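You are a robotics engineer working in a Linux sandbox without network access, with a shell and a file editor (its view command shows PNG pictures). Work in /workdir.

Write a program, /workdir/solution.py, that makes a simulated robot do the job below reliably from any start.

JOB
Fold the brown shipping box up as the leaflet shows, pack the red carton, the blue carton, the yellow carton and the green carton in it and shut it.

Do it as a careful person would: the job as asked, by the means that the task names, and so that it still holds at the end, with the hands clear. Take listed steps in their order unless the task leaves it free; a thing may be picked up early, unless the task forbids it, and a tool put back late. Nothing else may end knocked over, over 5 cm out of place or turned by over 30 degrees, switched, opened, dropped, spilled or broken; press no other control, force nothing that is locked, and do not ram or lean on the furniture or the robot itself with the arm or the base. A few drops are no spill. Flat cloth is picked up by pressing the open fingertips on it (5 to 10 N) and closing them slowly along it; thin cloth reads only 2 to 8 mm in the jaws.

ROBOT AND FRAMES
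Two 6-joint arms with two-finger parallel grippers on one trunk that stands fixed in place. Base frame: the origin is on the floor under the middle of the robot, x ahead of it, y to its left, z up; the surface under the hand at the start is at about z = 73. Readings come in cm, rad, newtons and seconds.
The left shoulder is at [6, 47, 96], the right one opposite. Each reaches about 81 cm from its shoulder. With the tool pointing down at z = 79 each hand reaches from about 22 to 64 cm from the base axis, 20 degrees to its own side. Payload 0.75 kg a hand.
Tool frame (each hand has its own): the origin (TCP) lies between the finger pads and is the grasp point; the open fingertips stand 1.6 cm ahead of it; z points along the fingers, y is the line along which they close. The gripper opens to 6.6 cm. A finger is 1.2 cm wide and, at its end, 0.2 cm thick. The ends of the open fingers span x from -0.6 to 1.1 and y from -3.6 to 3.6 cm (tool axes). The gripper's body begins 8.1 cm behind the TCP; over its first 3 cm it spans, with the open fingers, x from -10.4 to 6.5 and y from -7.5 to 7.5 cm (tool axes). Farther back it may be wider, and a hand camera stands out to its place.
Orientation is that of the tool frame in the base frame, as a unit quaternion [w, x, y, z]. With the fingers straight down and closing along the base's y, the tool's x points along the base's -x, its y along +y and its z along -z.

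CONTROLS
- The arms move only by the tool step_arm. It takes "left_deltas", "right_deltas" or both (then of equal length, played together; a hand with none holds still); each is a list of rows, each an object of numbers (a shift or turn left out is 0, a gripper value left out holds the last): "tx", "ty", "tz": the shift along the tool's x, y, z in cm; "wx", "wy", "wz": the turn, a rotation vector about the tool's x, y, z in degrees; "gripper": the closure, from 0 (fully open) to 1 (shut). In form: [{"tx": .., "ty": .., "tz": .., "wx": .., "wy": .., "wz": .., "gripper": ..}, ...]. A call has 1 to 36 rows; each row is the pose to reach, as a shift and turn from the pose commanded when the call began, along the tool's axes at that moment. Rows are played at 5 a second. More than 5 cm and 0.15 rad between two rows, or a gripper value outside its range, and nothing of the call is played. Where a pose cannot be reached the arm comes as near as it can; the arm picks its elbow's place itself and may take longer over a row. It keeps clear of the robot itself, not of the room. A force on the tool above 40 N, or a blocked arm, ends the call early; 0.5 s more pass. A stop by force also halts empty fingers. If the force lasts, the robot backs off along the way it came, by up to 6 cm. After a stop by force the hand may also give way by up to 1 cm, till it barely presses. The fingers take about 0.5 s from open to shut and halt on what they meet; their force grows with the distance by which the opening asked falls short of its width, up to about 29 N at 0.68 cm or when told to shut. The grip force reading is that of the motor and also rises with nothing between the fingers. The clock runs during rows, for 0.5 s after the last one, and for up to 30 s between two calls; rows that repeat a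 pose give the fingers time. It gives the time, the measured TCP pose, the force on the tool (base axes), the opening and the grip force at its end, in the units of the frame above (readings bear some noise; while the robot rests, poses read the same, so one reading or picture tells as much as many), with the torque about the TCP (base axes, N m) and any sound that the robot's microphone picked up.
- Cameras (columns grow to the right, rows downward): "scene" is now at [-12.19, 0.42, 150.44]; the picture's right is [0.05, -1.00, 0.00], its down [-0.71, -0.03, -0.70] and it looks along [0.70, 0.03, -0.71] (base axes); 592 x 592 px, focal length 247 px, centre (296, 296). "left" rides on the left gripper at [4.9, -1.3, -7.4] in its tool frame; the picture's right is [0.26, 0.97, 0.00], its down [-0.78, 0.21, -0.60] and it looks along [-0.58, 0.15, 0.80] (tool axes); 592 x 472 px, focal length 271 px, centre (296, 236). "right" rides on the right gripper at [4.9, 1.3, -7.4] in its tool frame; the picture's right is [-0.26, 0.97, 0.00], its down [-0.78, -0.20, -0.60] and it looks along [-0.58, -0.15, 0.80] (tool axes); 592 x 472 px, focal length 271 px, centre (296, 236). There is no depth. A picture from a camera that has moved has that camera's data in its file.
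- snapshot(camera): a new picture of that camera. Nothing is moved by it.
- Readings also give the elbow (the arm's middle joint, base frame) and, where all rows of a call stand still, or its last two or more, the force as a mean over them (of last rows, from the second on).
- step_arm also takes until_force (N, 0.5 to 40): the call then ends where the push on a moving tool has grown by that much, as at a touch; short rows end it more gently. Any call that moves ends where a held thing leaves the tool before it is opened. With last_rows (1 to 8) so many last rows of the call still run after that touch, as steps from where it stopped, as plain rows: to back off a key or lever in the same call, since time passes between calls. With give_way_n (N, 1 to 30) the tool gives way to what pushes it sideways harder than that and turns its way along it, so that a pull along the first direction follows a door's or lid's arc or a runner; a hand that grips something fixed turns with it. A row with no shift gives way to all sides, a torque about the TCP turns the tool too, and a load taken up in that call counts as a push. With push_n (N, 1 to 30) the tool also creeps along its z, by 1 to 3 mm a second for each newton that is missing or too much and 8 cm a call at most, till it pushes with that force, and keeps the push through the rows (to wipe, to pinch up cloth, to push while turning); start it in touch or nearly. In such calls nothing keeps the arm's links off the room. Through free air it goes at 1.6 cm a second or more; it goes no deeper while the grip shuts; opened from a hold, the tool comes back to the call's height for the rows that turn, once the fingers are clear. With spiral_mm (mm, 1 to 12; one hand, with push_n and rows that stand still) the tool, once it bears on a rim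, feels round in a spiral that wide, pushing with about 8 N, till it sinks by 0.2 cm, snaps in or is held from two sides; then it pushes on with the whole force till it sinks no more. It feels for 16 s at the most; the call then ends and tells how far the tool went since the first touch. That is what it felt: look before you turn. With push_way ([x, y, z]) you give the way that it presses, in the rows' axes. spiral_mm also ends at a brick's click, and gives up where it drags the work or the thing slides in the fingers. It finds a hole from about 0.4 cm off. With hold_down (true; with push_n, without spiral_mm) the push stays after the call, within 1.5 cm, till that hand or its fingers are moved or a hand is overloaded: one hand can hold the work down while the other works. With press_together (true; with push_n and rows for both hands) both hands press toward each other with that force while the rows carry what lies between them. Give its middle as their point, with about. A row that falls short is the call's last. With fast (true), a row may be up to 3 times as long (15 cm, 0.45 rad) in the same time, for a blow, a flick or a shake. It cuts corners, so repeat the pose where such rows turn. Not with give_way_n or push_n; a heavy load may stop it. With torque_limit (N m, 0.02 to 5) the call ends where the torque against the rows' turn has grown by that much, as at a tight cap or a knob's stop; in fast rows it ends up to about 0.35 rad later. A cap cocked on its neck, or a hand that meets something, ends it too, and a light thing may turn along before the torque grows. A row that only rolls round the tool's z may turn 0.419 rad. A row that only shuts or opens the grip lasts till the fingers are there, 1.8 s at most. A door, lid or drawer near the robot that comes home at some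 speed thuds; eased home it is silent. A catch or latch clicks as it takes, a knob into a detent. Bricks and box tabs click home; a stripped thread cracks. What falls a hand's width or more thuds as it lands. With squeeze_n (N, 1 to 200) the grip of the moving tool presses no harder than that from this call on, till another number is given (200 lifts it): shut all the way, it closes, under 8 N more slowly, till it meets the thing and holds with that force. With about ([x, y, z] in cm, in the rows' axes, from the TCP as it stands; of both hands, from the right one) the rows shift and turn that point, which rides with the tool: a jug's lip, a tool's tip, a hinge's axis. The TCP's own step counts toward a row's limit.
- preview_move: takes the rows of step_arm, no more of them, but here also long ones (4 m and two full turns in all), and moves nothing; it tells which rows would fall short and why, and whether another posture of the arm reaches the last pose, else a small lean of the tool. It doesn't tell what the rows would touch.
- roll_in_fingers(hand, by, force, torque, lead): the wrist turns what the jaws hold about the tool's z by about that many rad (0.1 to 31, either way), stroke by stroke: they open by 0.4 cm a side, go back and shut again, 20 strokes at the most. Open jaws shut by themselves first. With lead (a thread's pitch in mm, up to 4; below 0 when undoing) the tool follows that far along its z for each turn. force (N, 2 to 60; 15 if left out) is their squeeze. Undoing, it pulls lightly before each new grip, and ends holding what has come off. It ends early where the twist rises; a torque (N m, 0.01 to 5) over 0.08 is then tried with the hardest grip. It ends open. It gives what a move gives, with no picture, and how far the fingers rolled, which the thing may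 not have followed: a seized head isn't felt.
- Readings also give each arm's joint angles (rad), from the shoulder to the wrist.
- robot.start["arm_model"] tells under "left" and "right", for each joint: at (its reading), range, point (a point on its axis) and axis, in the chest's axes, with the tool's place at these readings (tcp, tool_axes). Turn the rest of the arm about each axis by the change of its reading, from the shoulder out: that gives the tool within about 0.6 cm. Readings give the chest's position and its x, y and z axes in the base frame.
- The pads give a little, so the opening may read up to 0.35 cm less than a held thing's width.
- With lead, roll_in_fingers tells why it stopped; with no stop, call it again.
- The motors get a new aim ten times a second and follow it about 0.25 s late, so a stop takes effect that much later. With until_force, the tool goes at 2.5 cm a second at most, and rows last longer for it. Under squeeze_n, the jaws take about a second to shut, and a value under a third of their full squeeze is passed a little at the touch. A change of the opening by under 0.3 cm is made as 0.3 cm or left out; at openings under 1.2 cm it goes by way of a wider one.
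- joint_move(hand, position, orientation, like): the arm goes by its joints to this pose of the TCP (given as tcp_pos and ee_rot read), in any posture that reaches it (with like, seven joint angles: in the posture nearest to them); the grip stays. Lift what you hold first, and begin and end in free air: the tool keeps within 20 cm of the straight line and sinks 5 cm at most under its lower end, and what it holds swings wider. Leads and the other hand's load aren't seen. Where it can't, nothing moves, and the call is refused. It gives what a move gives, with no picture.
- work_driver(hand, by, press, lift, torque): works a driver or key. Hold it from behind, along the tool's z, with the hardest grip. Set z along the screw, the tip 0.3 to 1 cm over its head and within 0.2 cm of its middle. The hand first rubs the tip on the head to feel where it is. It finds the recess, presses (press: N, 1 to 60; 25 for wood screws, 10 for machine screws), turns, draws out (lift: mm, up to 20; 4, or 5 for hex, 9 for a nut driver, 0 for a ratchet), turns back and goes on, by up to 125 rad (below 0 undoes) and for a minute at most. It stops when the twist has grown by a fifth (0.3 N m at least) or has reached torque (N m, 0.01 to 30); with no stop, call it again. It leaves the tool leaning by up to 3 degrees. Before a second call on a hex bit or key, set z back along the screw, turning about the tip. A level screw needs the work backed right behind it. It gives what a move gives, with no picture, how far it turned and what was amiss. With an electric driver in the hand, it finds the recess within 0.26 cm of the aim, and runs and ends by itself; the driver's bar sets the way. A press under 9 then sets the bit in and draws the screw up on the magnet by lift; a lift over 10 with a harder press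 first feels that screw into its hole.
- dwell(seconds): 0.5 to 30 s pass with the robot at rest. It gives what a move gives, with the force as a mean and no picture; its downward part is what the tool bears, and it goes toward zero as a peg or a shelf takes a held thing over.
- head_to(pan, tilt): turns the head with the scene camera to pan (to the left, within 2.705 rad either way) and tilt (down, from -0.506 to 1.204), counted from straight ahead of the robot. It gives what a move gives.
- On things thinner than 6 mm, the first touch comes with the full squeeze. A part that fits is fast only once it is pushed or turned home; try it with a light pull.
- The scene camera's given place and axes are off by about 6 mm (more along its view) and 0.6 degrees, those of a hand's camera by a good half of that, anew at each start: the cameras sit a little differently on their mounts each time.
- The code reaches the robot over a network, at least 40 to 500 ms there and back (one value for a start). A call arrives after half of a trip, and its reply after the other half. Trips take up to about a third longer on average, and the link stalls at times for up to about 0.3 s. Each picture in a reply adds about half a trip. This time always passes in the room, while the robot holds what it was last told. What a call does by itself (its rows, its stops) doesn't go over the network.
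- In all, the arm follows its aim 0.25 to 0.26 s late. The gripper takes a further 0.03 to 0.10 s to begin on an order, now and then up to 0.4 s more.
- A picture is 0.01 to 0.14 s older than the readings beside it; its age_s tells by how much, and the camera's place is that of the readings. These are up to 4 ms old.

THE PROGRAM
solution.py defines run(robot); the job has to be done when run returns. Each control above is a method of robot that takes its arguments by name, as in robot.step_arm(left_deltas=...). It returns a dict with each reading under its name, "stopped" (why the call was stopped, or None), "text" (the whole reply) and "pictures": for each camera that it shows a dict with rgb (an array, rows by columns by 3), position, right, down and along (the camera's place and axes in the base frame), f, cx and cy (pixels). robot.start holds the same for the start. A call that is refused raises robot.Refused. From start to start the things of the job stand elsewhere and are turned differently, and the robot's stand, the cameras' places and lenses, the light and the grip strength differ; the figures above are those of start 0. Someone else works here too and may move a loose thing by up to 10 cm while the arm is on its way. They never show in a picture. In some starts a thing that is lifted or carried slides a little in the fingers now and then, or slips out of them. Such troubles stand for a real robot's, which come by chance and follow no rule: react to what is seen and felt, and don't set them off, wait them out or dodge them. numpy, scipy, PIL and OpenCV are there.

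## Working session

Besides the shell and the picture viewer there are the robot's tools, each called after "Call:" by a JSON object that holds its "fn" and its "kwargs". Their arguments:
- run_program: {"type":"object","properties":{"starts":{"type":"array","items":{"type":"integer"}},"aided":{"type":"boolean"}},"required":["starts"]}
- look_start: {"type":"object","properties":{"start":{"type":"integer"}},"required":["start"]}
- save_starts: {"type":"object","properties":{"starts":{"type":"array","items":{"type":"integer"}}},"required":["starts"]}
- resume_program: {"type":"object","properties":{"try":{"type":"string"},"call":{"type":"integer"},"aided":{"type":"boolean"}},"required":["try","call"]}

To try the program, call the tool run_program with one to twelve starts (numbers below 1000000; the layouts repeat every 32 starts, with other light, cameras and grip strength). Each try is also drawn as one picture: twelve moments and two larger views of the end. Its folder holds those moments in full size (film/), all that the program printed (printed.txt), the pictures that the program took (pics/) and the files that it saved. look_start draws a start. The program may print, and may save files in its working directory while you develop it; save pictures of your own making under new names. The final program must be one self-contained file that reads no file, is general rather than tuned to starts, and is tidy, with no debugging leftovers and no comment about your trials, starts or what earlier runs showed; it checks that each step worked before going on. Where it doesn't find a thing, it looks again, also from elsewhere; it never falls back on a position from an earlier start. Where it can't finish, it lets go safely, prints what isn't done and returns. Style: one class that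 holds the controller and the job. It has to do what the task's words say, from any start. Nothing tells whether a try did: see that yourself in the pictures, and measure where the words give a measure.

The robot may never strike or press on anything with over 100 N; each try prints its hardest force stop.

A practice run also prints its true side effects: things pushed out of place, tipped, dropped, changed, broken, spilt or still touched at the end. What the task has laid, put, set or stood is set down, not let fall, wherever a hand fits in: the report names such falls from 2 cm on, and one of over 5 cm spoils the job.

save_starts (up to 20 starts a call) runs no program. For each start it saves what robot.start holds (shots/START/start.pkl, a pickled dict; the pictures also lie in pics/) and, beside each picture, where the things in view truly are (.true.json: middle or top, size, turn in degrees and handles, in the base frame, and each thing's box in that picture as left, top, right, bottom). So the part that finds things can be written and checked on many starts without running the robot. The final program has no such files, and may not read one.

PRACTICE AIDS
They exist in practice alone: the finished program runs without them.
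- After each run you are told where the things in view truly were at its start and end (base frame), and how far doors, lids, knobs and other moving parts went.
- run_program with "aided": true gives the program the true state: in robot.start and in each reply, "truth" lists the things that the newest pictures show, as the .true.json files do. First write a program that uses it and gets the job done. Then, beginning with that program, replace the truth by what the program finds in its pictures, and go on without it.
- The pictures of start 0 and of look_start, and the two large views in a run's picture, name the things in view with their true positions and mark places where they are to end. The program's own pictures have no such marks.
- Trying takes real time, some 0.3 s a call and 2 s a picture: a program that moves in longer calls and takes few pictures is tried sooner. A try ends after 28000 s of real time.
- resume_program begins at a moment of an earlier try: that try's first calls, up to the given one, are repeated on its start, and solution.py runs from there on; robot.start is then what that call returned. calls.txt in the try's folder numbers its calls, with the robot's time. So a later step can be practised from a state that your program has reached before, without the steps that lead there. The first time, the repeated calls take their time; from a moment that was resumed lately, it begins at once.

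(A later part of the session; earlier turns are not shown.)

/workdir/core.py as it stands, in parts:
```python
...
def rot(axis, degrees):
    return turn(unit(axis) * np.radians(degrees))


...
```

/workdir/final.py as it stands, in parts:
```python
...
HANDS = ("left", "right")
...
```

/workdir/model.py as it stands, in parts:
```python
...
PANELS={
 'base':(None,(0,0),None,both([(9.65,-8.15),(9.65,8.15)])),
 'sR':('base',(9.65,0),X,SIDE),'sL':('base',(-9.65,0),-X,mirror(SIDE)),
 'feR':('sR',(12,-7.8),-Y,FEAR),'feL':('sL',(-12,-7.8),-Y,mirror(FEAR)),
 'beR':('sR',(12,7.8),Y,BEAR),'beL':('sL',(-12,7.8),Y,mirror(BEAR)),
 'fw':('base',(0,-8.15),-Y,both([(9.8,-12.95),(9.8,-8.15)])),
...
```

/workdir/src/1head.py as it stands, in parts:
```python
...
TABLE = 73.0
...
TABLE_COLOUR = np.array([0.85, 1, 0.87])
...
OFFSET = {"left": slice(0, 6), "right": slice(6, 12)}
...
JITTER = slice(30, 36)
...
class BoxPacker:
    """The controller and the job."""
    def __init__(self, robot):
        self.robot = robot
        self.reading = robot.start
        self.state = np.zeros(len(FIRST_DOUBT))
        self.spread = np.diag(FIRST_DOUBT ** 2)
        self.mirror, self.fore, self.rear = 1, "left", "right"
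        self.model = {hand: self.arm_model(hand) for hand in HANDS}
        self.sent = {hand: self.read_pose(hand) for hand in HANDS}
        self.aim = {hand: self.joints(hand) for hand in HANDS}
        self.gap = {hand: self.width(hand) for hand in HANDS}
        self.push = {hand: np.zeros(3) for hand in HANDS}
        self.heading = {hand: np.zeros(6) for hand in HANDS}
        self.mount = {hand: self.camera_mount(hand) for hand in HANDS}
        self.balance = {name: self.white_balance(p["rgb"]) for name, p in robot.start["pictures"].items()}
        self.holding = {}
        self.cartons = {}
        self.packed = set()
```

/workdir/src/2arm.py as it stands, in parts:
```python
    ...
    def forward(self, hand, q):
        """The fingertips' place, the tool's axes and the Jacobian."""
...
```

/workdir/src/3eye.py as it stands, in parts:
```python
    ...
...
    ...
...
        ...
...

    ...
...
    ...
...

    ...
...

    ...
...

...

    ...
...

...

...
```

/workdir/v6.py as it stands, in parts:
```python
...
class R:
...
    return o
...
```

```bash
        return TABLE_COLOUR / np.median(table / table[:, 1:2], 0) if len(table) > 200 else np.ones(3)

    def develop(self, name, picture):
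        """A picture with what is needed to measure in it; its card image is 1 on card and -1 on the table."""
        rgb = cv2.GaussianBlur((picture["rgb"] * self.balance[name]).astype(np.float32), (0, 0), 0.7)
        total = rgb.sum(2)
        card = (rgb[..., 0] - rgb[..., 1]) / (total + 30) * np.interp(total, (560, 720), (20, 45))
        shot = SimpleNamespace(name=name, rgb=rgb, card=np.clip(card, -1.3, 1.3).astype(np.float32), f=picture["f"],
                               centre=np.array([picture["cx"], picture["cy"]]) - 0.5)
        if name == "scene":
            shot.mount = np.array(picture["position"]), frame(picture["along"], np.array(picture["right"]))
            return shot
        shot.mount, shot.joints, shot.gap = self.mount[name], self.joints(name), self.width(name)
        tip, tool = self.forward(name, shot.joints + self.state[OFFSET[name]])[:2]
        view, fingers = self.view(shot, self.state), np.zeros(total.shape, np.uint8)
        for side in (1, -1):
            pixels = view.project(tip + ((FINGER + shot.gap / 2 * Y) * [1, side, 1]) @ tool.T)
            cv2.fillConvexPoly(fingers, cv2.convexHull(pixels.astype(np.int32)), 1)
        shot.card[(cv2.dilate(fingers, np.ones((9, 9))) > 0) & (shot.card > 0)] = 0
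        return shot

    def snap(self, name):
        reply = self.robot.snapshot(camera=name)
        self.reading = self.reading | reply
        return self.develop(name, reply["pictures"][name])

    def view(self, shot, state):
        """Where the camera was, and the twist by which each unknown moves it."""
        (place, axes), twists = shot.mount, np.zeros((len(state), 6))
        if shot.name in HANDS:
            tip, tool, jacobian = self.forward(shot.name, shot.joints + state[OFFSET[shot.name]])
            place, axes = tip + tool @ place, tool @ axes
            twists[OFFSET[shot.name]] = twist(jacobian[3:].T, tip) + np.hstack([np.zeros((6, 3)), jacobian[:3].T])
        error = state[MOUNT[shot.name]] + state[JITTER]
        place, axes = place + axes @ error[:3], axes @ turn(error[3:])
        twists[MOUNT[shot.name]] = twists[JITTER] = np.vstack([np.hstack([np.zeros((3, 3)), axes.T]),
                                                               twist(axes.T, place)])

        def project(points):
            local = (points - place) @ axes
            return local[..., :2] / np.maximum(local[..., 2:], 0.5) * shot.f + shot.centre

        return SimpleNamespace(place=place, axes=axes, twists=twists, project=project)

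    def solids(self, state):
        """The pieces of card as (panel, corners) in the base frame, and the twist by which each unknown moves them."""
        origin, axes = self.box_frame(state[PLACE])
        frames = panel_frames({name: state[k] for name, k in ANGLE.items()})
        twists = np.zeros((len(state), 6))
        twists[PLACE] = [0, 0, 0, 1, 0, 0], [0, 0, 0, 0, self.mirror, 0], twist(np.radians(self.mirror) * Z, origin)
        for name, k in ANGLE.items():
            panel, (rotation, shift) = PANELS[name], frames[name]
            twists[k] = twist(np.radians(self.mirror) * axes @ rotation @ np.cross(panel.out, Z),
                              origin + axes @ (rotation @ [*panel.hinge, CARD / 2] + shift))
        return [(name, origin + (prism(piece, CARD) @ frames[name][0].T + frames[name][1]) @ axes.T)
                for name, panel in PANELS.items() for piece in panel.pieces], twists

    @staticmethod
    def cover(solids, project, shape):
        mask = np.zeros(shape, np.uint8)
        for _, corners in solids:
            cv2.fillConvexPoly(mask, cv2.convexHull((project(corners) * 16).astype(np.int32)), 1, shift=4)
        return mask

    def box_outline(self, shot, view, state):
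        """Points on the box's silhouette, their tangents, and the twists and signs by which the unknowns move them."""
        solids, twists = self.solids(state)
        points, tangents, signs = [], [], []
        for name, corners in solids:
            sign = np.zeros(len(state))
            sign[:PLACE.start], sign[PLACE], sign[[ANGLE[crease] for crease in lineage(name)]] = -1, 1, 1
            ring = corners[cv2.convexHull(view.project(corners).astype(np.float32), returnPoints=False)[:, 0]]
            for start, end in zip(ring, np.roll(ring, -1, 0)):
                length = np.linalg.norm(end - start)
                for along in np.arange(0.3, length - 0.2, 0.4):
                    points.append(start + (end - start) * along / length)
                    tangents.append((end - start) / length)
                    signs.append(sign)
        points, tangents, signs = np.array(points), np.array(tangents), np.array(signs)
        pixels, normals = self.normals(view, points, tangents)
        mask = self.cover(solids, view.project, shot.card.shape)
        free = ~self.sample(mask, pixels, normals, np.array([2, 3.5, 5])).any(1)
        free &= ((points - view.place) @ view.axes[:, 2] > 4) & (abs(pixels - shot.centre) < shot.centre - 3).all(1)
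        return points[free], tangents[free], twists + view.twists, signs[free]

    def finger_outline(self, shot, view, state):
        tip, tool = self.forward(shot.name, shot.joints + state[OFFSET[shot.name]])[:2]
        points, tangents = [], []
        for side in (1, -1):
            corners = tip + ((FINGER_OUTLINE + shot.gap / 2 * Y) * [1, side, 1]) @ tool.T
            for start, end in zip(corners, corners[1:]):
                points.extend(start + share * (end - start) for share in np.linspace(0.15, 0.85, 10))
                tangents.extend([unit(end - start) * -side] * 10)
        signs = np.zeros((len(points), len(state)))
        signs[:, MOUNT[shot.name]] = -1
        return np.array(points), np.array(tangents), view.twists, signs

    @staticmethod
    def normals(view, points, tangents):
        pixels = view.project(points)
        ahead = view.project(points + 0.01 * tangents) - pixels
        return pixels, ahead[:, ::-1] * [1, -1] / (np.linalg.norm(ahead, axis=1)[:, None] + 1e-9)

    @staticmethod
    def sample(image, pixels, normals, steps):
        grid = (pixels[:, None] + steps[:, None] * normals[:, None]).astype(np.float32)
        return cv2.remap(image, grid[..., 0], grid[..., 1], cv2.INTER_LINEAR)

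    def edges(self, image, is_edge, pixels, normals, reach):
        """How far along each normal, within reach, the image steps down; NaN where it does not."""
        steps = np.arange(-np.ceil(reach.max()) - 4, reach.max() + 5, 0.5)
        line = self.sample(image, pixels, normals, steps)
        drop, steps = line[:, 4:-8] - line[:, 8:-4], steps[6:-6]
        merit = drop * is_edge(line[:, :-12], line[:, 12:]) * np.maximum(0, 1 - (steps / (reach[:, None] + 0.5)) ** 4)
        best, rows = np.clip(merit.argmax(1), 1, len(steps) - 2), np.arange(len(line))
        before, peak, after = (drop[rows, best + k] for k in (-1, 0, 1))
        fine = np.clip((before - after) / np.minimum(before - 2 * peak + after, -1e-6) / 4, -0.5, 0.5)
        return np.where(merit.max(1) > 0, steps[best] + fine, np.nan)

    def match(self, shot, state, outline, image, is_edge, reaches):
        """An iterated Kalman update that draws an outline onto the image's edges, starting from a guess."""
        prior = np.linalg.inv(self.spread)
        fit = SimpleNamespace(state=state, spread=self.spread, support=0, conflict=0)
        for limit in reaches:
            view = self.view(shot, fit.state)
            points, tangents, twists, signs = outline(shot, view, fit.state)
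            if len(points) < 5:
                break
            pixels, normals = self.normals(view, points, tangents)
            scale = shot.f / ((points - view.place) @ view.axes[:, 2])
            slope = np.c_[normals, -(normals * (pixels - shot.centre)).sum(1) / shot.f] @ view.axes.T * scale[:, None]
            jacobian = np.hstack([np.cross(points, slope), slope]) @ twists.T * signs
            doubt = np.sqrt((jacobian @ self.spread * jacobian).sum(1))
            reach = np.minimum(limit * scale, 4 * doubt) + 1.5
            offsets = self.edges(image, is_edge, pixels, normals, reach)
            found = ~np.isnan(offsets)
            jacobian, offsets, noise = jacobian[found], offsets[found], (0.2 + reach / 6)[found]
            step = np.zeros(len(state))
            for wide in (3, 2, 1, 1):
                weight = 1 / (1 + ((offsets - jacobian @ step) / (wide * noise)) ** 2) / (3 * noise) ** 2
                fit.spread = np.linalg.inv(prior + jacobian.T @ (jacobian * weight[:, None]))
                step = fit.spread @ (jacobian.T @ (weight * offsets) - prior @ (fit.state - self.state))
            fit.state = fit.state + step
            fit.support = int((abs(offsets - jacobian @ step) < 1.5 * noise).sum())
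            inside, outside = self.sample(shot.card, pixels, normals, np.array([-4, 4])).T
            fit.conflict = int((((inside < -0.6) & (outside < -0.6)) | ((inside > 0.6) & (outside > 0.6))).sum())
        return fit

    def accept(self, fit):
        self.state, self.spread = fit.state, (fit.spread + fit.spread.T) / 2
        self.state[JITTER], self.spread[JITTER], self.spread[:, JITTER] = 0, 0, 0
        self.loosen(JITTER, FIRST_DOUBT[JITTER])

    def loosen(self, where, doubt):
        added = np.zeros(len(self.state))
        added[where] = np.square(doubt)
        self.spread += np.diag(added)

    def expect(self, name, angle, doubt=6):
        """Sets what a crease's angle should be after it was worked on."""
        self.state[ANGLE[name]], self.spread[ANGLE[name]], self.spread[:, ANGLE[name]] = angle, 0, 0
        self.loosen(ANGLE[name], doubt)

    def match_fingers(self, shot):
        """Finds how a hand's camera sits on its mount from where it sees the fingertips."""
        fit = self.match(shot, self.state.copy(), self.finger_outline, -shot.rgb.mean(2),
                         lambda inside, outside: (inside > 0.6 * outside) & (inside > -110) & (inside > outside + 20),
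                         (0.9, 0.6, 0.35, 0.2, 0.1, 0.05, 0.02))
        if fit.support >= 30:
            self.accept(fit)

    def match_box(self, shot, state):
        return self.match(shot, state, self.box_outline, shot.card,
                          lambda inside, outside: (inside > 0.4) & (outside < -0.4), (2.5, 1.6, 1, 0.6, 0.35, 0.2, 0.15))

    def search(self, shot, state, span, turns):
        """The place, within a span and these turns of a guess, where the box's silhouette covers the most card."""
        view, size = self.view(shot, state), 42
        centre = self.box_frame(state[PLACE])[0]
        steps = np.arange(-size - span, size + span + 1)
        ground = centre + np.dstack([*np.meshgrid(steps, steps), np.zeros((len(steps),) * 2)])
        pixels = view.project(ground).astype(np.float32)
        seen = cv2.remap(np.sign(shot.card) * (abs(shot.card) > 0.5), pixels[..., 0], pixels[..., 1], cv2.INTER_LINEAR)

        def shadow(corners):
            stretch = (view.place[2] - TABLE) / np.maximum(view.place[2] - corners[:, 2:], 2)
            return (view.place + (corners - view.place) * stretch - centre)[:, :2] + size

        results = []
        for degrees in turns:
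            guess = state.copy()
            guess[PLACE] += 0, 0, degrees
            mask = self.cover(self.solids(guess)[0], shadow, (2 * size + 1,) * 2)
            pattern = 2.0 * mask - cv2.dilate(mask, np.ones((7, 7)))
            _, score, _, (x, y) = cv2.minMaxLoc(cv2.matchTemplate(seen, pattern.astype(np.float32), cv2.TM_CCORR))
            guess[PLACE] += x - span, self.mirror * (y - span), 0
            results.append((score, guess))
        return max(results, key=lambda result: result[0])

    def scan(self, shot, state, name):
        """The state with the angle of one crease at which the silhouette covers the most card."""
        view, results = self.view(shot, state), []
        area = ((view.place[2] - TABLE) / shot.f) ** 2
        for angle in [state[ANGLE[name]], *range(-36 if "ear" in name else 0, 112, 4)]:
            guess = state.copy()
            guess[ANGLE[name]] = angle
            mask = self.cover(self.solids(guess)[0], view.project, shot.card.shape)
            results.append((shot.card[mask > 0].sum() * area - abs(angle - state[ANGLE[name]]) / 30, guess))
        return max(results, key=lambda result: result[0])[1]
E
cat > build.py <<'E'
import glob
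open('/workdir/final.py','w').write(''.join(open(f).read() for f in sorted(glob.glob('/workdir/src/*.py'))))
E
python3 build.py
cat > v6.py <<'E'
import pickle,json,time,sys,numpy as np
from final import *
np.set_printoptions(precision=2,suppress=True,linewidth=190)
class R:
    def __init__(s,n): s.start=pickle.load(open(f'/workdir/shots/{n}/start.pkl','rb'))
def begin(d):
    P=d.robot.start['pictures']; sh=d.develop('scene',P['scene']); res=[]
    for m in (1,-1):
        d.mirror=m; d.state[PLACE]=42,0,180; res.append((*d.search(sh,d.state,28,range(-88,89,4)),m))
    sc,g,d.mirror=max(res,key=lambda r:r[0]); d.state=g; f=d.match_box(sh,g); d.accept(f); o=f'{[int(r[0]) for r in res]} m{d.mirror} {f.support}/{f.conflict}'
    return o
def err(d,b):
    x,y,yaw=d.state[PLACE]; return np.array([x-b['centre'][0],d.mirror*y-b['centre'][1],((yaw if d.mirror>0 else 180-yaw)-b['yaw']+180)%360-180])
if __name__=='__main__':
  for s in range(32):
    d=BoxPacker(R(s)); b=json.load(open(f'shots/{s}/pics/000_scene.true.json'))['things'][0]; t=time.time()
    o=begin(d)+f' {err(d,b)}'
    for h in HANDS:
        p=d.robot.start['pictures'][h]; d.match_fingers(d.develop(h,p)); sh=d.develop(h,p)
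        f=d.match_box(sh,d.search(sh,d.state,9,range(-12,13,3))[1]); o+=f' | {d.state[MOUNT[h]][:3]} {f.support}/{f.conflict}'; d.accept(f)
    print(s,o,err(d,b),f'{time.time()-t:.1f}s')
E
python3 v6.py
```

```text
0 [1635, 1547] m1 313/0 [-1.16 -0.04 -0.38] | [ 0.03 -0.42  0.48] 99/0 | [-0.07 -0.24  0.35] 105/2 [-1.26  0.36 -0.06] 1.0s
1 [1524, 1444] m1 274/0 [-1.6   0.88 -0.07] | [ 0.12 -0.57  0.13] 131/0 | [-0.13  0.11  0.55] 72/0 [-1.26  0.96 -0.19] 0.9s
2 [1695, 1562] m1 344/0 [-0.3  -0.15 -1.07] | [-0.31  0.13 -0.05] 80/0 | [-0.3  -0.15  0.19] 106/1 [-0.12  0.03 -0.99] 1.0s
3 [1678, 1573] m1 294/0 [-1.41  0.12  0.61] | [ 0.26 -0.13 -0.14] 146/0 | [-0.15  0.05 -0.27] 221/0 [-0.58  0.88  0.64] 1.1s
4 [1713, 1580] m1 309/0 [ 0.09 -0.79  0.12] | [0.08 0.07 0.89] 167/0 | [0.26 0.07 0.26] 195/4 [ 0.18 -0.02  0.14] 1.1s
5 [1616, 1506] m1 276/0 [ 0.12 -0.21  0.29] | [ 0.11 -0.31 -0.05] 134/1 | [0.06 0.26 0.04] 77/4 [0.09 0.11 0.42] 1.1s
6 [1693, 1581] m1 296/0 [-1.81 -0.21  0.12] | [ 0.1   0.29 -0.03] 156/0 | [-0.19  0.18 -0.45] 136/0 [-0.85  0.41  0.34] 1.1s
7 [1595, 1700] m-1 306/0 [-1.58 -1.5  -0.76] | [ 0.05  0.03 -0.63] 189/4 | [ 0.16  0.11 -0.92] 147/0 [-0.65 -1.56 -0.42] 1.1s
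8 [1617, 1754] m-1 337/7 [-0.95 -0.29  0.58] | [-0.08  0.24 -0.45] 132/2 | [-0.13 -0.09 -0.16] 81/0 [-1.26  0.18  0.76] 1.1s
9 [1633, 1523] m1 257/2 [ 0.19 -0.13  0.1 ] | [ 0.11 -0.07  0.04] 125/0 | [-0.21 -0.31 -0.23] 96/1 [0.08 0.01 0.08] 1.1s
10 [1611, 1527] m1 274/0 [0.52 0.55 0.07] | [-0.05  0.14  0.48] 88/1 | [-0.25 -0.06 -0.45] 94/0 [0.25 0.51 0.16] 1.1s
11 [1796, 1628] m1 333/0 [ 0.03  0.59 -0.24] | [0.17 0.06 0.6 ] 114/0 | [-0.17 -0.22  0.44] 229/0 [ 0.24  0.28 -0.35] 1.1s
12 [1619, 1779] m-1 348/0 [-1.54  0.04  0.95] | [-0.37 -0.19 -0.47] 128/1 | [-0.05  0.01 -0.4 ] 87/0 [-1.54  0.39  1.12] 0.9s
13 [1585, 1503] m1 250/2 [-0.58 -0.64  0.89] | [0.5  0.18 0.7 ] 153/2 | [ 0.03 -0.32 -0.13] 78/2 [-0.5   0.04  0.78] 1.0s
14 [1782, 1615] m1 336/0 [-1.73  0.25 -0.66] | [ 0.25 -0.05  0.07] 189/16 | [-0.06  0.33 -0.12] 255/3 [-1.47  0.17 -0.87] 1.0s
15 [1734, 1594] m1 348/0 [-0.32 -0.26 -0.88] | [ 0.13 -0.24 -0.43] 110/0 | [-0.19 -0.13 -0.73] 244/0 [-0.5  -0.02 -0.74] 0.8s
16 [1106, 1031] m1 182/0 [-0.98  0.   -0.02] | [-0.67 -0.01  0.33] 76/0 | [ 0.06 -0.04  0.08] 75/0 [-0.72  0.11 -0.  ] 0.7s
17 [1646, 1547] m1 342/0 [-2.28  0.74  0.1 ] | [-0.14  0.17 -0.44] 82/0 | [-0.2   0.08 -0.16] 141/1 [-1.69  0.3   0.12] 0.7s
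18 [1694, 1592] m1 345/0 [-1.07 -0.73 -0.7 ] | [0.14 0.15 0.57] 201/0 | [ 0.47  0.26 -0.47] 257/0 [-0.67 -0.16 -0.4 ] 1.0s
19 [1653, 1513] m1 287/3 [-2.23 -0.34 -0.07] | [ 0.02  0.39 -0.5 ] 137/1 | [-0.02  0.04  0.35] 130/1 [-1.76  0.44 -0.15] 0.9s
20 [1646, 1523] m1 276/0 [-0.03 -1.5   0.43] | [-0.    0.31 -0.32] 102/0 | [0.04 0.13 0.21] 175/0 [ 0.34 -0.45  0.39] 1.0s
21 [896, 888] m1 45/64 [ -1.27   2.22 -33.02] | [ 0.39 -0.22 -0.18] 10/50 | [ 0.02  0.09 -0.6 ] 5/23 [ -1.59   2.12 -32.75] 0.9s
22 [1748, 1625] m1 352/0 [-0.3   0.87  0.09] | [-0.11 -0.21  0.04] 62/0 | [0.12 0.09 0.31] 130/1 [-0.29  0.36  0.31] 0.8s
23 [1730, 1626] m1 317/0 [-2.31 -0.35 -0.32] | [-0.24  0.1  -0.26] 166/0 | [-0.13 -0.12  0.55] 164/0 [-1.12  0.35 -0.52] 1.0s
24 [1736, 1596] m1 361/0 [-0.41  0.79  0.02] | [ 0.34 -0.13 -0.36] 176/0 | [ 0.42 -0.22  0.28] 201/1 [-0.45  0.77 -0.05] 0.9s
25 [1612, 1528] m1 264/0 [-1.64  0.08  0.84] | [-0.39 -0.26  0.36] 94/8 | [ 0.24  0.26 -0.03] 125/0 [-1.22 -0.27  0.96] 0.9s
26 [1771, 1644] m1 333/0 [-1.    0.24  0.13] | [ 0.19 -0.12  0.65] 108/1 | [ 0.15 -0.05 -0.53] 42/23 [-0.86  0.32 -0.04] 1.0s
27 [1778, 1643] m1 349/0 [-1.24  0.01 -0.29] | [-0.13  0.02 -0.26] 201/0 | [-0.03 -0.21 -0.29] 152/1 [-0.97 -0.1  -0.29] 1.1s
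28 [1480, 1440] m1 242/0 [0.54 0.32 0.2 ] | [ 0.17  0.01 -0.46] 149/0 | [0.27 0.29 0.52] 128/1 [ 0.42  0.9  -0.12] 1.1s
29 [1711, 1584] m1 300/0 [-0.82  0.2   0.46] | [ 0.29 -0.2  -0.26] 82/0 | [-0.49  0.11  0.21] 128/1 [-1.03 -0.42  0.28] 1.1s
30 [1707, 1543] m1 296/2 [-1.37  0.32  0.28] | [-0.07  0.11 -0.31] 119/2 | [-0.11  0.    0.22] 246/0 [-0.88  0.39  0.09] 1.1s
31 [1679, 1509] m1 293/4 [-0.67  0.23 -0.49] | [ 0.15 -0.07  1.  ] 175/0 | [0.22 0.03 0.13] 244/3 [-0.67  0.17 -0.21] 1.1s
```

```bash
cd /workdir && cat > v7.py <<'E'
from v6 import *
from model import PANELS as PP, rot
for s in (16,17,20,21,28):
    st=R(s).start; d=BoxPacker(R(s)); b=json.load(open(f'shots/{s}/pics/000_scene.true.json'))['things'][0]
    for cam,p in st['pictures'].items():
        Rm=np.column_stack([p['right'],p['down'],p['along']]); m=np.zeros(p['rgb'].shape[:2],np.uint8)
        for k,v in PP.items():
            P=np.c_[v[3],np.zeros(len(v[3]))]@rot(Z,b['yaw']).T+b['centre']; Q=(P-p['position'])@Rm
            cv2.fillPoly(m,[(Q[:,:2]/np.maximum(Q[:,2:],1)*p['f']+[p['cx'],p['cy']]).astype(np.int32)],1)
        r=7 if cam=='scene' else 45
        ins=cv2.erode(m,np.ones((r,r)))>0; out=(cv2.dilate(m,np.ones((3*r,3*r)))>0)&~(cv2.dilate(m,np.ones((r,r)))>0)
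        f=d.develop(cam,p).rgb; S=f.sum(2); c=1000*(f[...,0]-f[...,1])/(S+30); o=f'{s} {cam[0]} max{np.percentile(S,99.9):.0f}'
        for lo in (500,560,620,660,700,740):
            k=(S>lo)&(S<lo+50); o+=f' | {lo}: '+'/'.join(f'{np.median(c[k&q]):.0f}' if (k&q).sum()>25 else '-' for q in (ins,out))
        print(o)
E
python3 v7.py
```

```text
16 s max682 | 500: 25/-26 | 560: 14/-25 | 620: 6/- | 660: -/- | 700: -/- | 740: -/-
16 r max653 | 500: 28/- | 560: -/- | 620: -/- | 660: -/- | 700: -/- | 740: -/-
16 l max775 | 500: 47/3 | 560: 39/-21 | 620: 28/-22 | 660: 9/-21 | 700: -10/-5 | 740: -12/-10
17 s max649 | 500: -/-2 | 560: -/- | 620: -/- | 660: -/- | 700: -/- | 740: -/-
17 r max716 | 500: 41/-0 | 560: -/-2 | 620: -/-3 | 660: -/- | 700: -/- | 740: -/-
17 l max669 | 500: 40/0 | 560: -/-1 | 620: -/-3 | 660: -/- | 700: -/- | 740: -/-
20 s max750 | 500: 46/-26 | 560: 40/-22 | 620: 33/- | 660: 29/- | 700: -/- | 740: -/-
20 r max780 | 500: 58/-24 | 560: 51/3 | 620: 45/15 | 660: 41/15 | 700: -/15 | 740: -/16
20 l max754 | 500: 48/2 | 560: 41/12 | 620: 35/12 | 660: -/12 | 700: -/12 | 740: -/9
21 s max748 | 500: 32/-40 | 560: 21/-36 | 620: 6/-31 | 660: -3/-28 | 700: -15/-25 | 740: -15/-
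21 r max760 | 500: 41/-34 | 560: 33/-29 | 620: 21/-24 | 660: -7/-23 | 700: -9/- | 740: -/-
21 l max705 | 500: 33/0 | 560: 23/-20 | 620: 6/-17 | 660: -5/- | 700: -/- | 740: -/-
28 s max563 | 500: -/- | 560: -/- | 620: -/- | 660: -/- | 700: -/- | 740: -/-
28 r max697 | 500: -/-4 | 560: -/-3 | 620: -/-2 | 660: -/- | 700: -/- | 740: -/-
28 l max686 | 500: 52/-17 | 560: -/-12 | 620: -/-3 | 660: -/- | 700: -/- | 740: -/-
```

```bash
cd /workdir && python3 - <<'E'
s=open('src/3eye.py').read()
s=s.replace('''        card = (rgb[..., 0] - rgb[..., 1]) / (total + 30) * np.interp(total, (560, 720), (20, 45))
''','''        hue = (rgb[..., 0] - rgb[..., 1]) / (total + 30)
        card = (hue + np.interp(total, (540, 700), (0, 0.02))) * np.interp(total, (500, 600, 680), (20, 35, 70))
''')
open('src/3eye.py','w').write(s)
E
python3 build.py; python3 v6.py | awk 'NR==17||NR==18||NR==21||NR==22||NR==29||NR==27||NR==15'
cat > v8.py <<'E'
from v6 import *
ims=[]
for s,c in ((21,'scene'),(21,'left'),(21,'right'),(16,'left'),(26,'right'),(14,'left')):
    d=BoxPacker(R(s)); begin(d)
    if c in HANDS: d.match_fingers(d.develop(c,d.robot.start['pictures'][c]))
    sh=d.develop(c,d.robot.start['pictures'][c]); f=d.match_box(sh,d.search(sh,d.state,9,range(-12,13,3))[1])
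    im=np.dstack([np.clip(128+90*sh.card,0,255)]*3).astype(np.uint8); v=d.view(sh,f.state)
    for u in v.project(d.box_outline(sh,v,f.state)[0]): cv2.circle(im,tuple(map(int,u)),1,(0,0,255),-1)
    ims.append(im[:472] if c!='scene' else cv2.resize(im[190:426,150:446],None,fx=2,fy=2))
cv2.imwrite('pics/a.png',cv2.resize(np.vstack([np.hstack(ims[:3]),np.hstack(ims[3:])]),None,fx=.85,fy=.85))
E
python3 v8.py
```

```text
14 [1777, 1599] m1 336/0 [-1.7   0.32 -0.67] | [ 0.25 -0.05  0.07] 189/14 | [-0.06  0.33 -0.12] 255/3 [-1.47  0.26 -0.89] 1.1s
16 [1676, 1547] m1 289/0 [ 0.08  0.06 -0.04] | [-0.67 -0.01  0.33] 92/0 | [ 0.06 -0.04  0.08] 70/0 [-0.07  0.14 -0.01] 1.0s
17 [1646, 1547] m1 342/0 [-2.28  0.74  0.1 ] | [-0.14  0.17 -0.44] 83/0 | [-0.2   0.08 -0.16] 141/1 [-1.68  0.3   0.12] 1.0s
20 [1699, 1565] m1 277/0 [ 0.07 -1.55  0.43] | [-0.    0.31 -0.32] 102/0 | [0.04 0.13 0.21] 179/0 [ 0.36 -0.52  0.35] 0.9s
21 [1113, 1044] m1 191/0 [-0.33  0.47 -0.46] | [ 0.39 -0.22 -0.18] 82/0 | [ 0.02  0.09 -0.6 ] 74/0 [-0.52  0.19 -0.27] 1.0s
26 [1791, 1656] m1 329/0 [-1.06  0.38  0.06] | [ 0.19 -0.12  0.65] 109/1 | [ 0.15 -0.05 -0.53] 43/23 [-0.9   0.43 -0.12] 1.0s
28 [1480, 1440] m1 242/0 [0.54 0.32 0.2 ] | [ 0.17  0.01 -0.46] 149/0 | [0.27 0.29 0.52] 129/2 [ 0.42  0.9  -0.12] 0.9s
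```

View /workdir/pics/a.png

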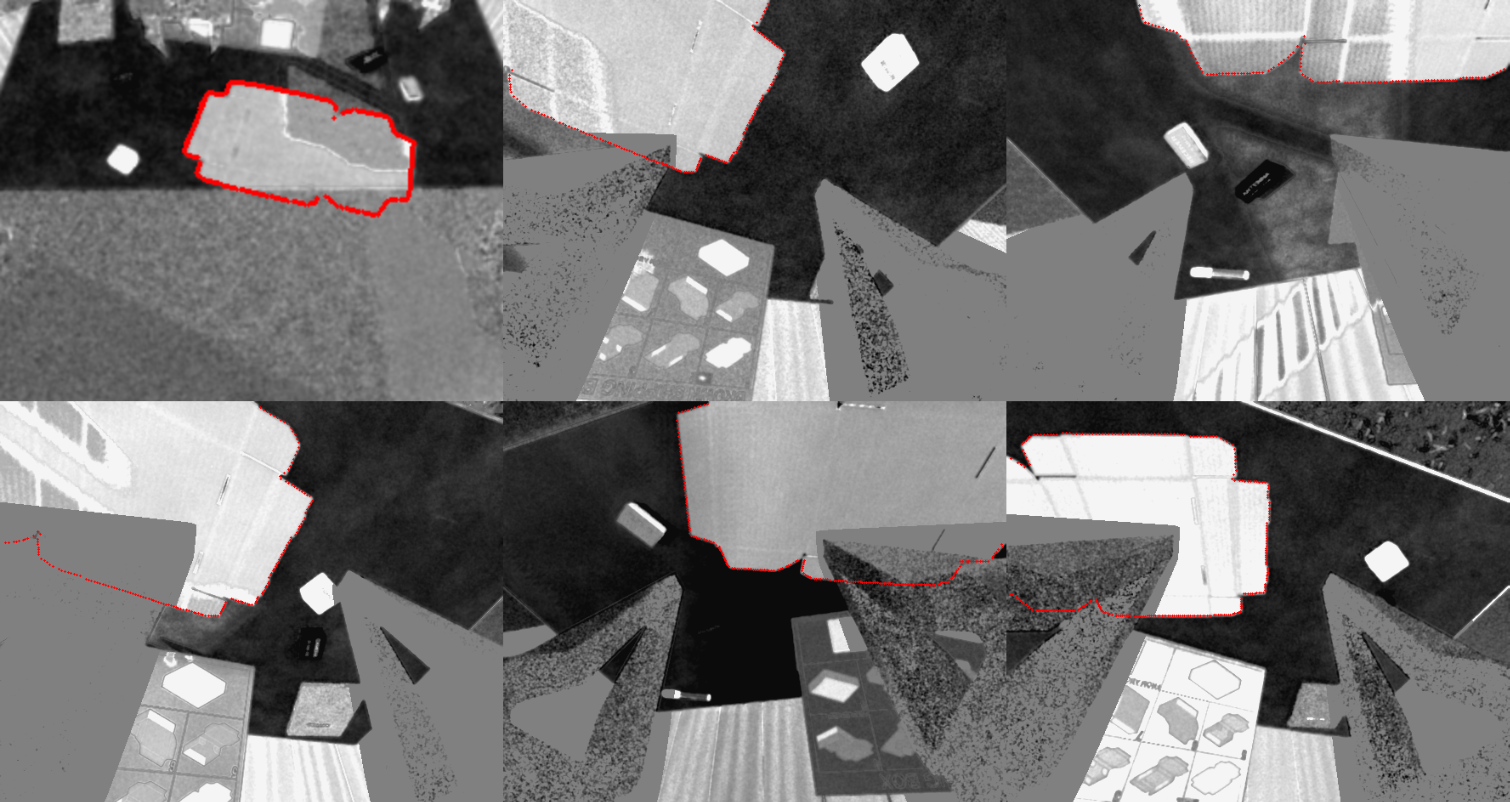

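```bash
cd /workdir && python3 - <<'E'
s=open('src/3eye.py').read()
a=s.index('    @staticmethod\n    def white_balance'); b=s.index('    def develop')
s=s[:a]+'''    @staticmethod
    def white_balance(picture):
        """Gains that give the table its usual green."""
        ground = np.array([(x, y, TABLE) for x in range(28, 58) for y in range(-45, 46)]) - picture["position"]
        local = ground @ np.column_stack([picture["right"], picture["down"], picture["along"]])
        centre = np.array([picture["cx"], picture["cy"]])
        pixels = local[:, :2] / np.maximum(local[:, 2:], 1) * picture["f"]
        columns, rows = (pixels[(abs(pixels) < centre - 1).all(1)] + centre).astype(int).T
        colours = cv2.blur(picture["rgb"], (5, 5))[rows, columns].astype(float)
        colours = colours[(abs(colours.sum(1) - 360) < 180) & (colours[:, 0] < 0.97 * colours[:, 1])]
        return TABLE_COLOUR / np.median(colours / colours[:, 1:2], 0) if len(colours) > 50 else np.ones(3)

'''+s[b:]
s=s.replace("shot.card[(cv2.dilate(fingers, np.ones((9, 9))) > 0) & (shot.card > 0)] = 0","shot.card[cv2.dilate(fingers, np.ones((7, 7))) > 0] = 0")
open('src/3eye.py','w').write(s)
s=open('src/1head.py').read()
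s=s.replace('self.white_balance(p["rgb"]) for name, p in','self.white_balance(picture) for name, picture in')
open('src/1head.py','w').write(s)
E
python3 build.py
cat > v9.py <<'E'
from v6 import *
o=[]
for s in range(32):
    d=BoxPacker(R(s)); begin(d)
    for c in ('scene',*HANDS):
        sh=d.develop(c,d.robot.start['pictures'][c]); f=d.match_box(sh,d.search(sh,d.state,9,range(-12,13,3))[1]); v=d.view(sh,f.state)
        P,T,_,_=d.box_outline(sh,v,f.state); a=d.sample(sh.card,*d.normals(v,P,T),np.array([-5,5])); a=a[(a!=0).all(1)]; o.append([s,*np.median(a,0),f.support,f.conflict])
o=np.array(o); print(np.percentile(o,[0,5,50,95,100],axis=0))
E
python3 v9.py
cat > v10.py <<'E'
from v6 import *
for s in (0,1,12):
  L=[l for l in pickle.load(open(f'runs/005_start{s}/log.pkl','rb')) if l['cam'] in HANDS]
  b=json.load(open(f'shots/{s}/pics/000_scene.true.json'))['things'][0]
  for stride in (1,4,6):
    d=BoxPacker(R(s)); begin(d); o=[]
    for h in HANDS:
        p=d.robot.start['pictures'][h]; d.match_fingers(d.develop(h,p)); sh=d.develop(h,p)
        d.accept(d.match_box(sh,d.search(sh,d.state,9,range(-12,13,3))[1]))
    for h in HANDS:
      for l in [l for l in L if l['cam']==h][::stride]:
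        d.reading=l['r']; sh=d.develop(h,l['pic']); f=d.match_box(sh,d.search(sh,d.state,5,range(-6,7,3))[1]); o.append(f'{f.support}/{f.conflict}')
        if f.support>30: d.accept(f)
    print(s,stride,err(d,b),np.degrees(d.state[:12]),d.state[12:15],d.state[18:21])
    if stride==4: print('     ',' '.join(o))
    E={h:[] for h in HANDS}; keep=d.spread.copy(); d.spread=np.eye(len(keep))*1e-10; d.loosen(JITTER,[1,1,1,.03,.03,.03])
    for l in L:
        d.reading=l['r']; h=l['cam']; sh=d.develop(h,l['pic']); f=d.match_box(sh,d.state)
        if f.support>130:
            v0,v1=d.view(sh,d.state),d.view(sh,f.state); tip=d.forward(h,sh.joints+d.state[OFFSET[h]])[0]
            E[h].append(v1.place+v1.axes@v0.axes.T@(tip-v0.place)-tip)
    print('      tip err',*[f'{len(E[h])} mean{np.mean(E[h],0)} sd{np.std(E[h],0)}' for h in HANDS])
E
python3 v10.py
```

```text
[[  0.     0.42  -1.3   60.     0.  ]
 [  1.     0.83  -1.12  79.     0.  ]
 [ 15.5    1.12  -1.04 173.     0.  ]
 [ 30.     1.3   -0.72 341.75   3.  ]
 [ 31.     1.3   -0.51 358.     8.  ]]
0 1 [-0.31  0.56 -0.16] [ 1.47  0.69 -0.55 -4.79  1.4  -4.39 -0.63  0.43 -1.19  3.36  1.86 -2.07] [-0.06 -0.45  0.54] [-0.05 -0.27  0.44]
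      tip err 10 mean[ 0.02 -0.08  0.01] sd[0.2  0.08 0.14] 7 mean[0.12 0.06 0.01] sd[0.09 0.12 0.12]
0 4 [-0.34  0.64  0.07] [ 1.39  0.63 -0.41 -4.76  1.46 -4.12 -0.65  0.53 -1.58  3.54  2.12 -2.44] [-0.01 -0.44  0.51] [-0.06 -0.24  0.39]
      134/5 136/1 164/0 112/0 120/0 79/0 96/0 100/11 55/0 142/3 62/0 82/1
      tip err 11 mean[ 0.01 -0.11  0.02] sd[0.21 0.11 0.11] 7 mean[ 0.11  0.02 -0.16] sd[0.1  0.12 0.13]
0 6 [-0.28  0.58 -0.13] [ 1.22  0.59 -0.19 -4.67  1.05 -4.38 -0.72  0.68 -1.59  3.42  2.07 -2.15] [-0.02 -0.45  0.49] [-0.08 -0.25  0.36]
      tip err 10 mean[-0.03 -0.23  0.05] sd[0.17 0.11 0.13] 7 mean[ 0.05  0.05 -0.06] sd[0.1  0.12 0.12]
1 1 [-0.06 -0.02 -0.57] [-0.11  0.11 -0.23  1.47 -0.46 -1.79 -0.86 -0.05 -0.27  2.07  1.15 -1.34] [ 0.1  -0.57  0.21] [-0.17  0.11  0.62]
      tip err 9 mean[-0.02  0.07 -0.02] sd[0.09 0.09 0.03] 7 mean[ 0.04 -0.07  0.03] sd[0.09 0.19 0.22]
1 4 [-0.11  0.1  -0.65] [-0.05  0.25 -0.36  1.26 -0.2  -1.72 -0.82  0.21 -0.42  2.22  1.26 -1.43] [ 0.14 -0.56  0.14] [-0.17  0.12  0.57]
      72/0 103/0 69/0 152/1 46/0 65/1 110/0 201/0 50/11 42/0 117/0 73/0
      tip err 7 mean[-0.03  0.13 -0.02] sd[0.1  0.11 0.03] 8 mean[0.08 0.06 0.17] sd[0.12 0.21 0.26]
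1 6 [-0.16  0.1  -0.66] [-0.08  0.23 -0.26  1.32 -0.2  -1.86 -0.87 -0.08 -0.21  2.17  1.12 -1.23] [ 0.14 -0.57  0.14] [-0.17  0.15  0.57]
      tip err 7 mean[-0.06  0.1   0.01] sd[0.1  0.11 0.03] 8 mean[-0.01  0.09  0.04] sd[0.11 0.21 0.22]
12 1 [-0.62  0.13  0.67] [ 1.35  0.26  0.06 -3.66  0.86  1.37  1.08  0.6  -0.57 -1.37 -0.36  0.46] [-0.46 -0.17 -0.38] [-0.07  0.06 -0.38]
      tip err 9 mean[-0.08 -0.06 -0.01] sd[0.08 0.09 0.08] 14 mean[-0.04  0.04  0.01] sd[0.06 0.05 0.06]
12 4 [-0.63  0.16  0.79] [ 1.34  0.45 -0.1  -3.62  1.09  1.64  1.13  0.6  -0.53 -1.44 -0.48  0.51] [-0.39 -0.2  -0.44] [-0.11  0.05 -0.39]
      115/1 103/0 63/0 66/0 74/3 135/0 161/0 152/0 209/0 206/0 148/0 103/0
      tip err 9 mean[-0.07 -0.05  0.03] sd[0.11 0.09 0.1 ] 14 mean[-0.01  0.04  0.03] sd[0.07 0.06 0.08]
12 6 [-0.69  0.09  0.89] [ 1.63  0.3  -0.05 -3.39  0.97  1.82  1.16  0.29  0.07 -1.49 -0.73  0.56] [-0.47 -0.19 -0.45] [-0.12  0.05 -0.39]
      tip err 9 mean[ 0.02  0.13 -0.07] sd[0.22 0.11 0.12] 14 mean[0.03 0.1  0.06] sd[0.07 0.06 0.08]
```

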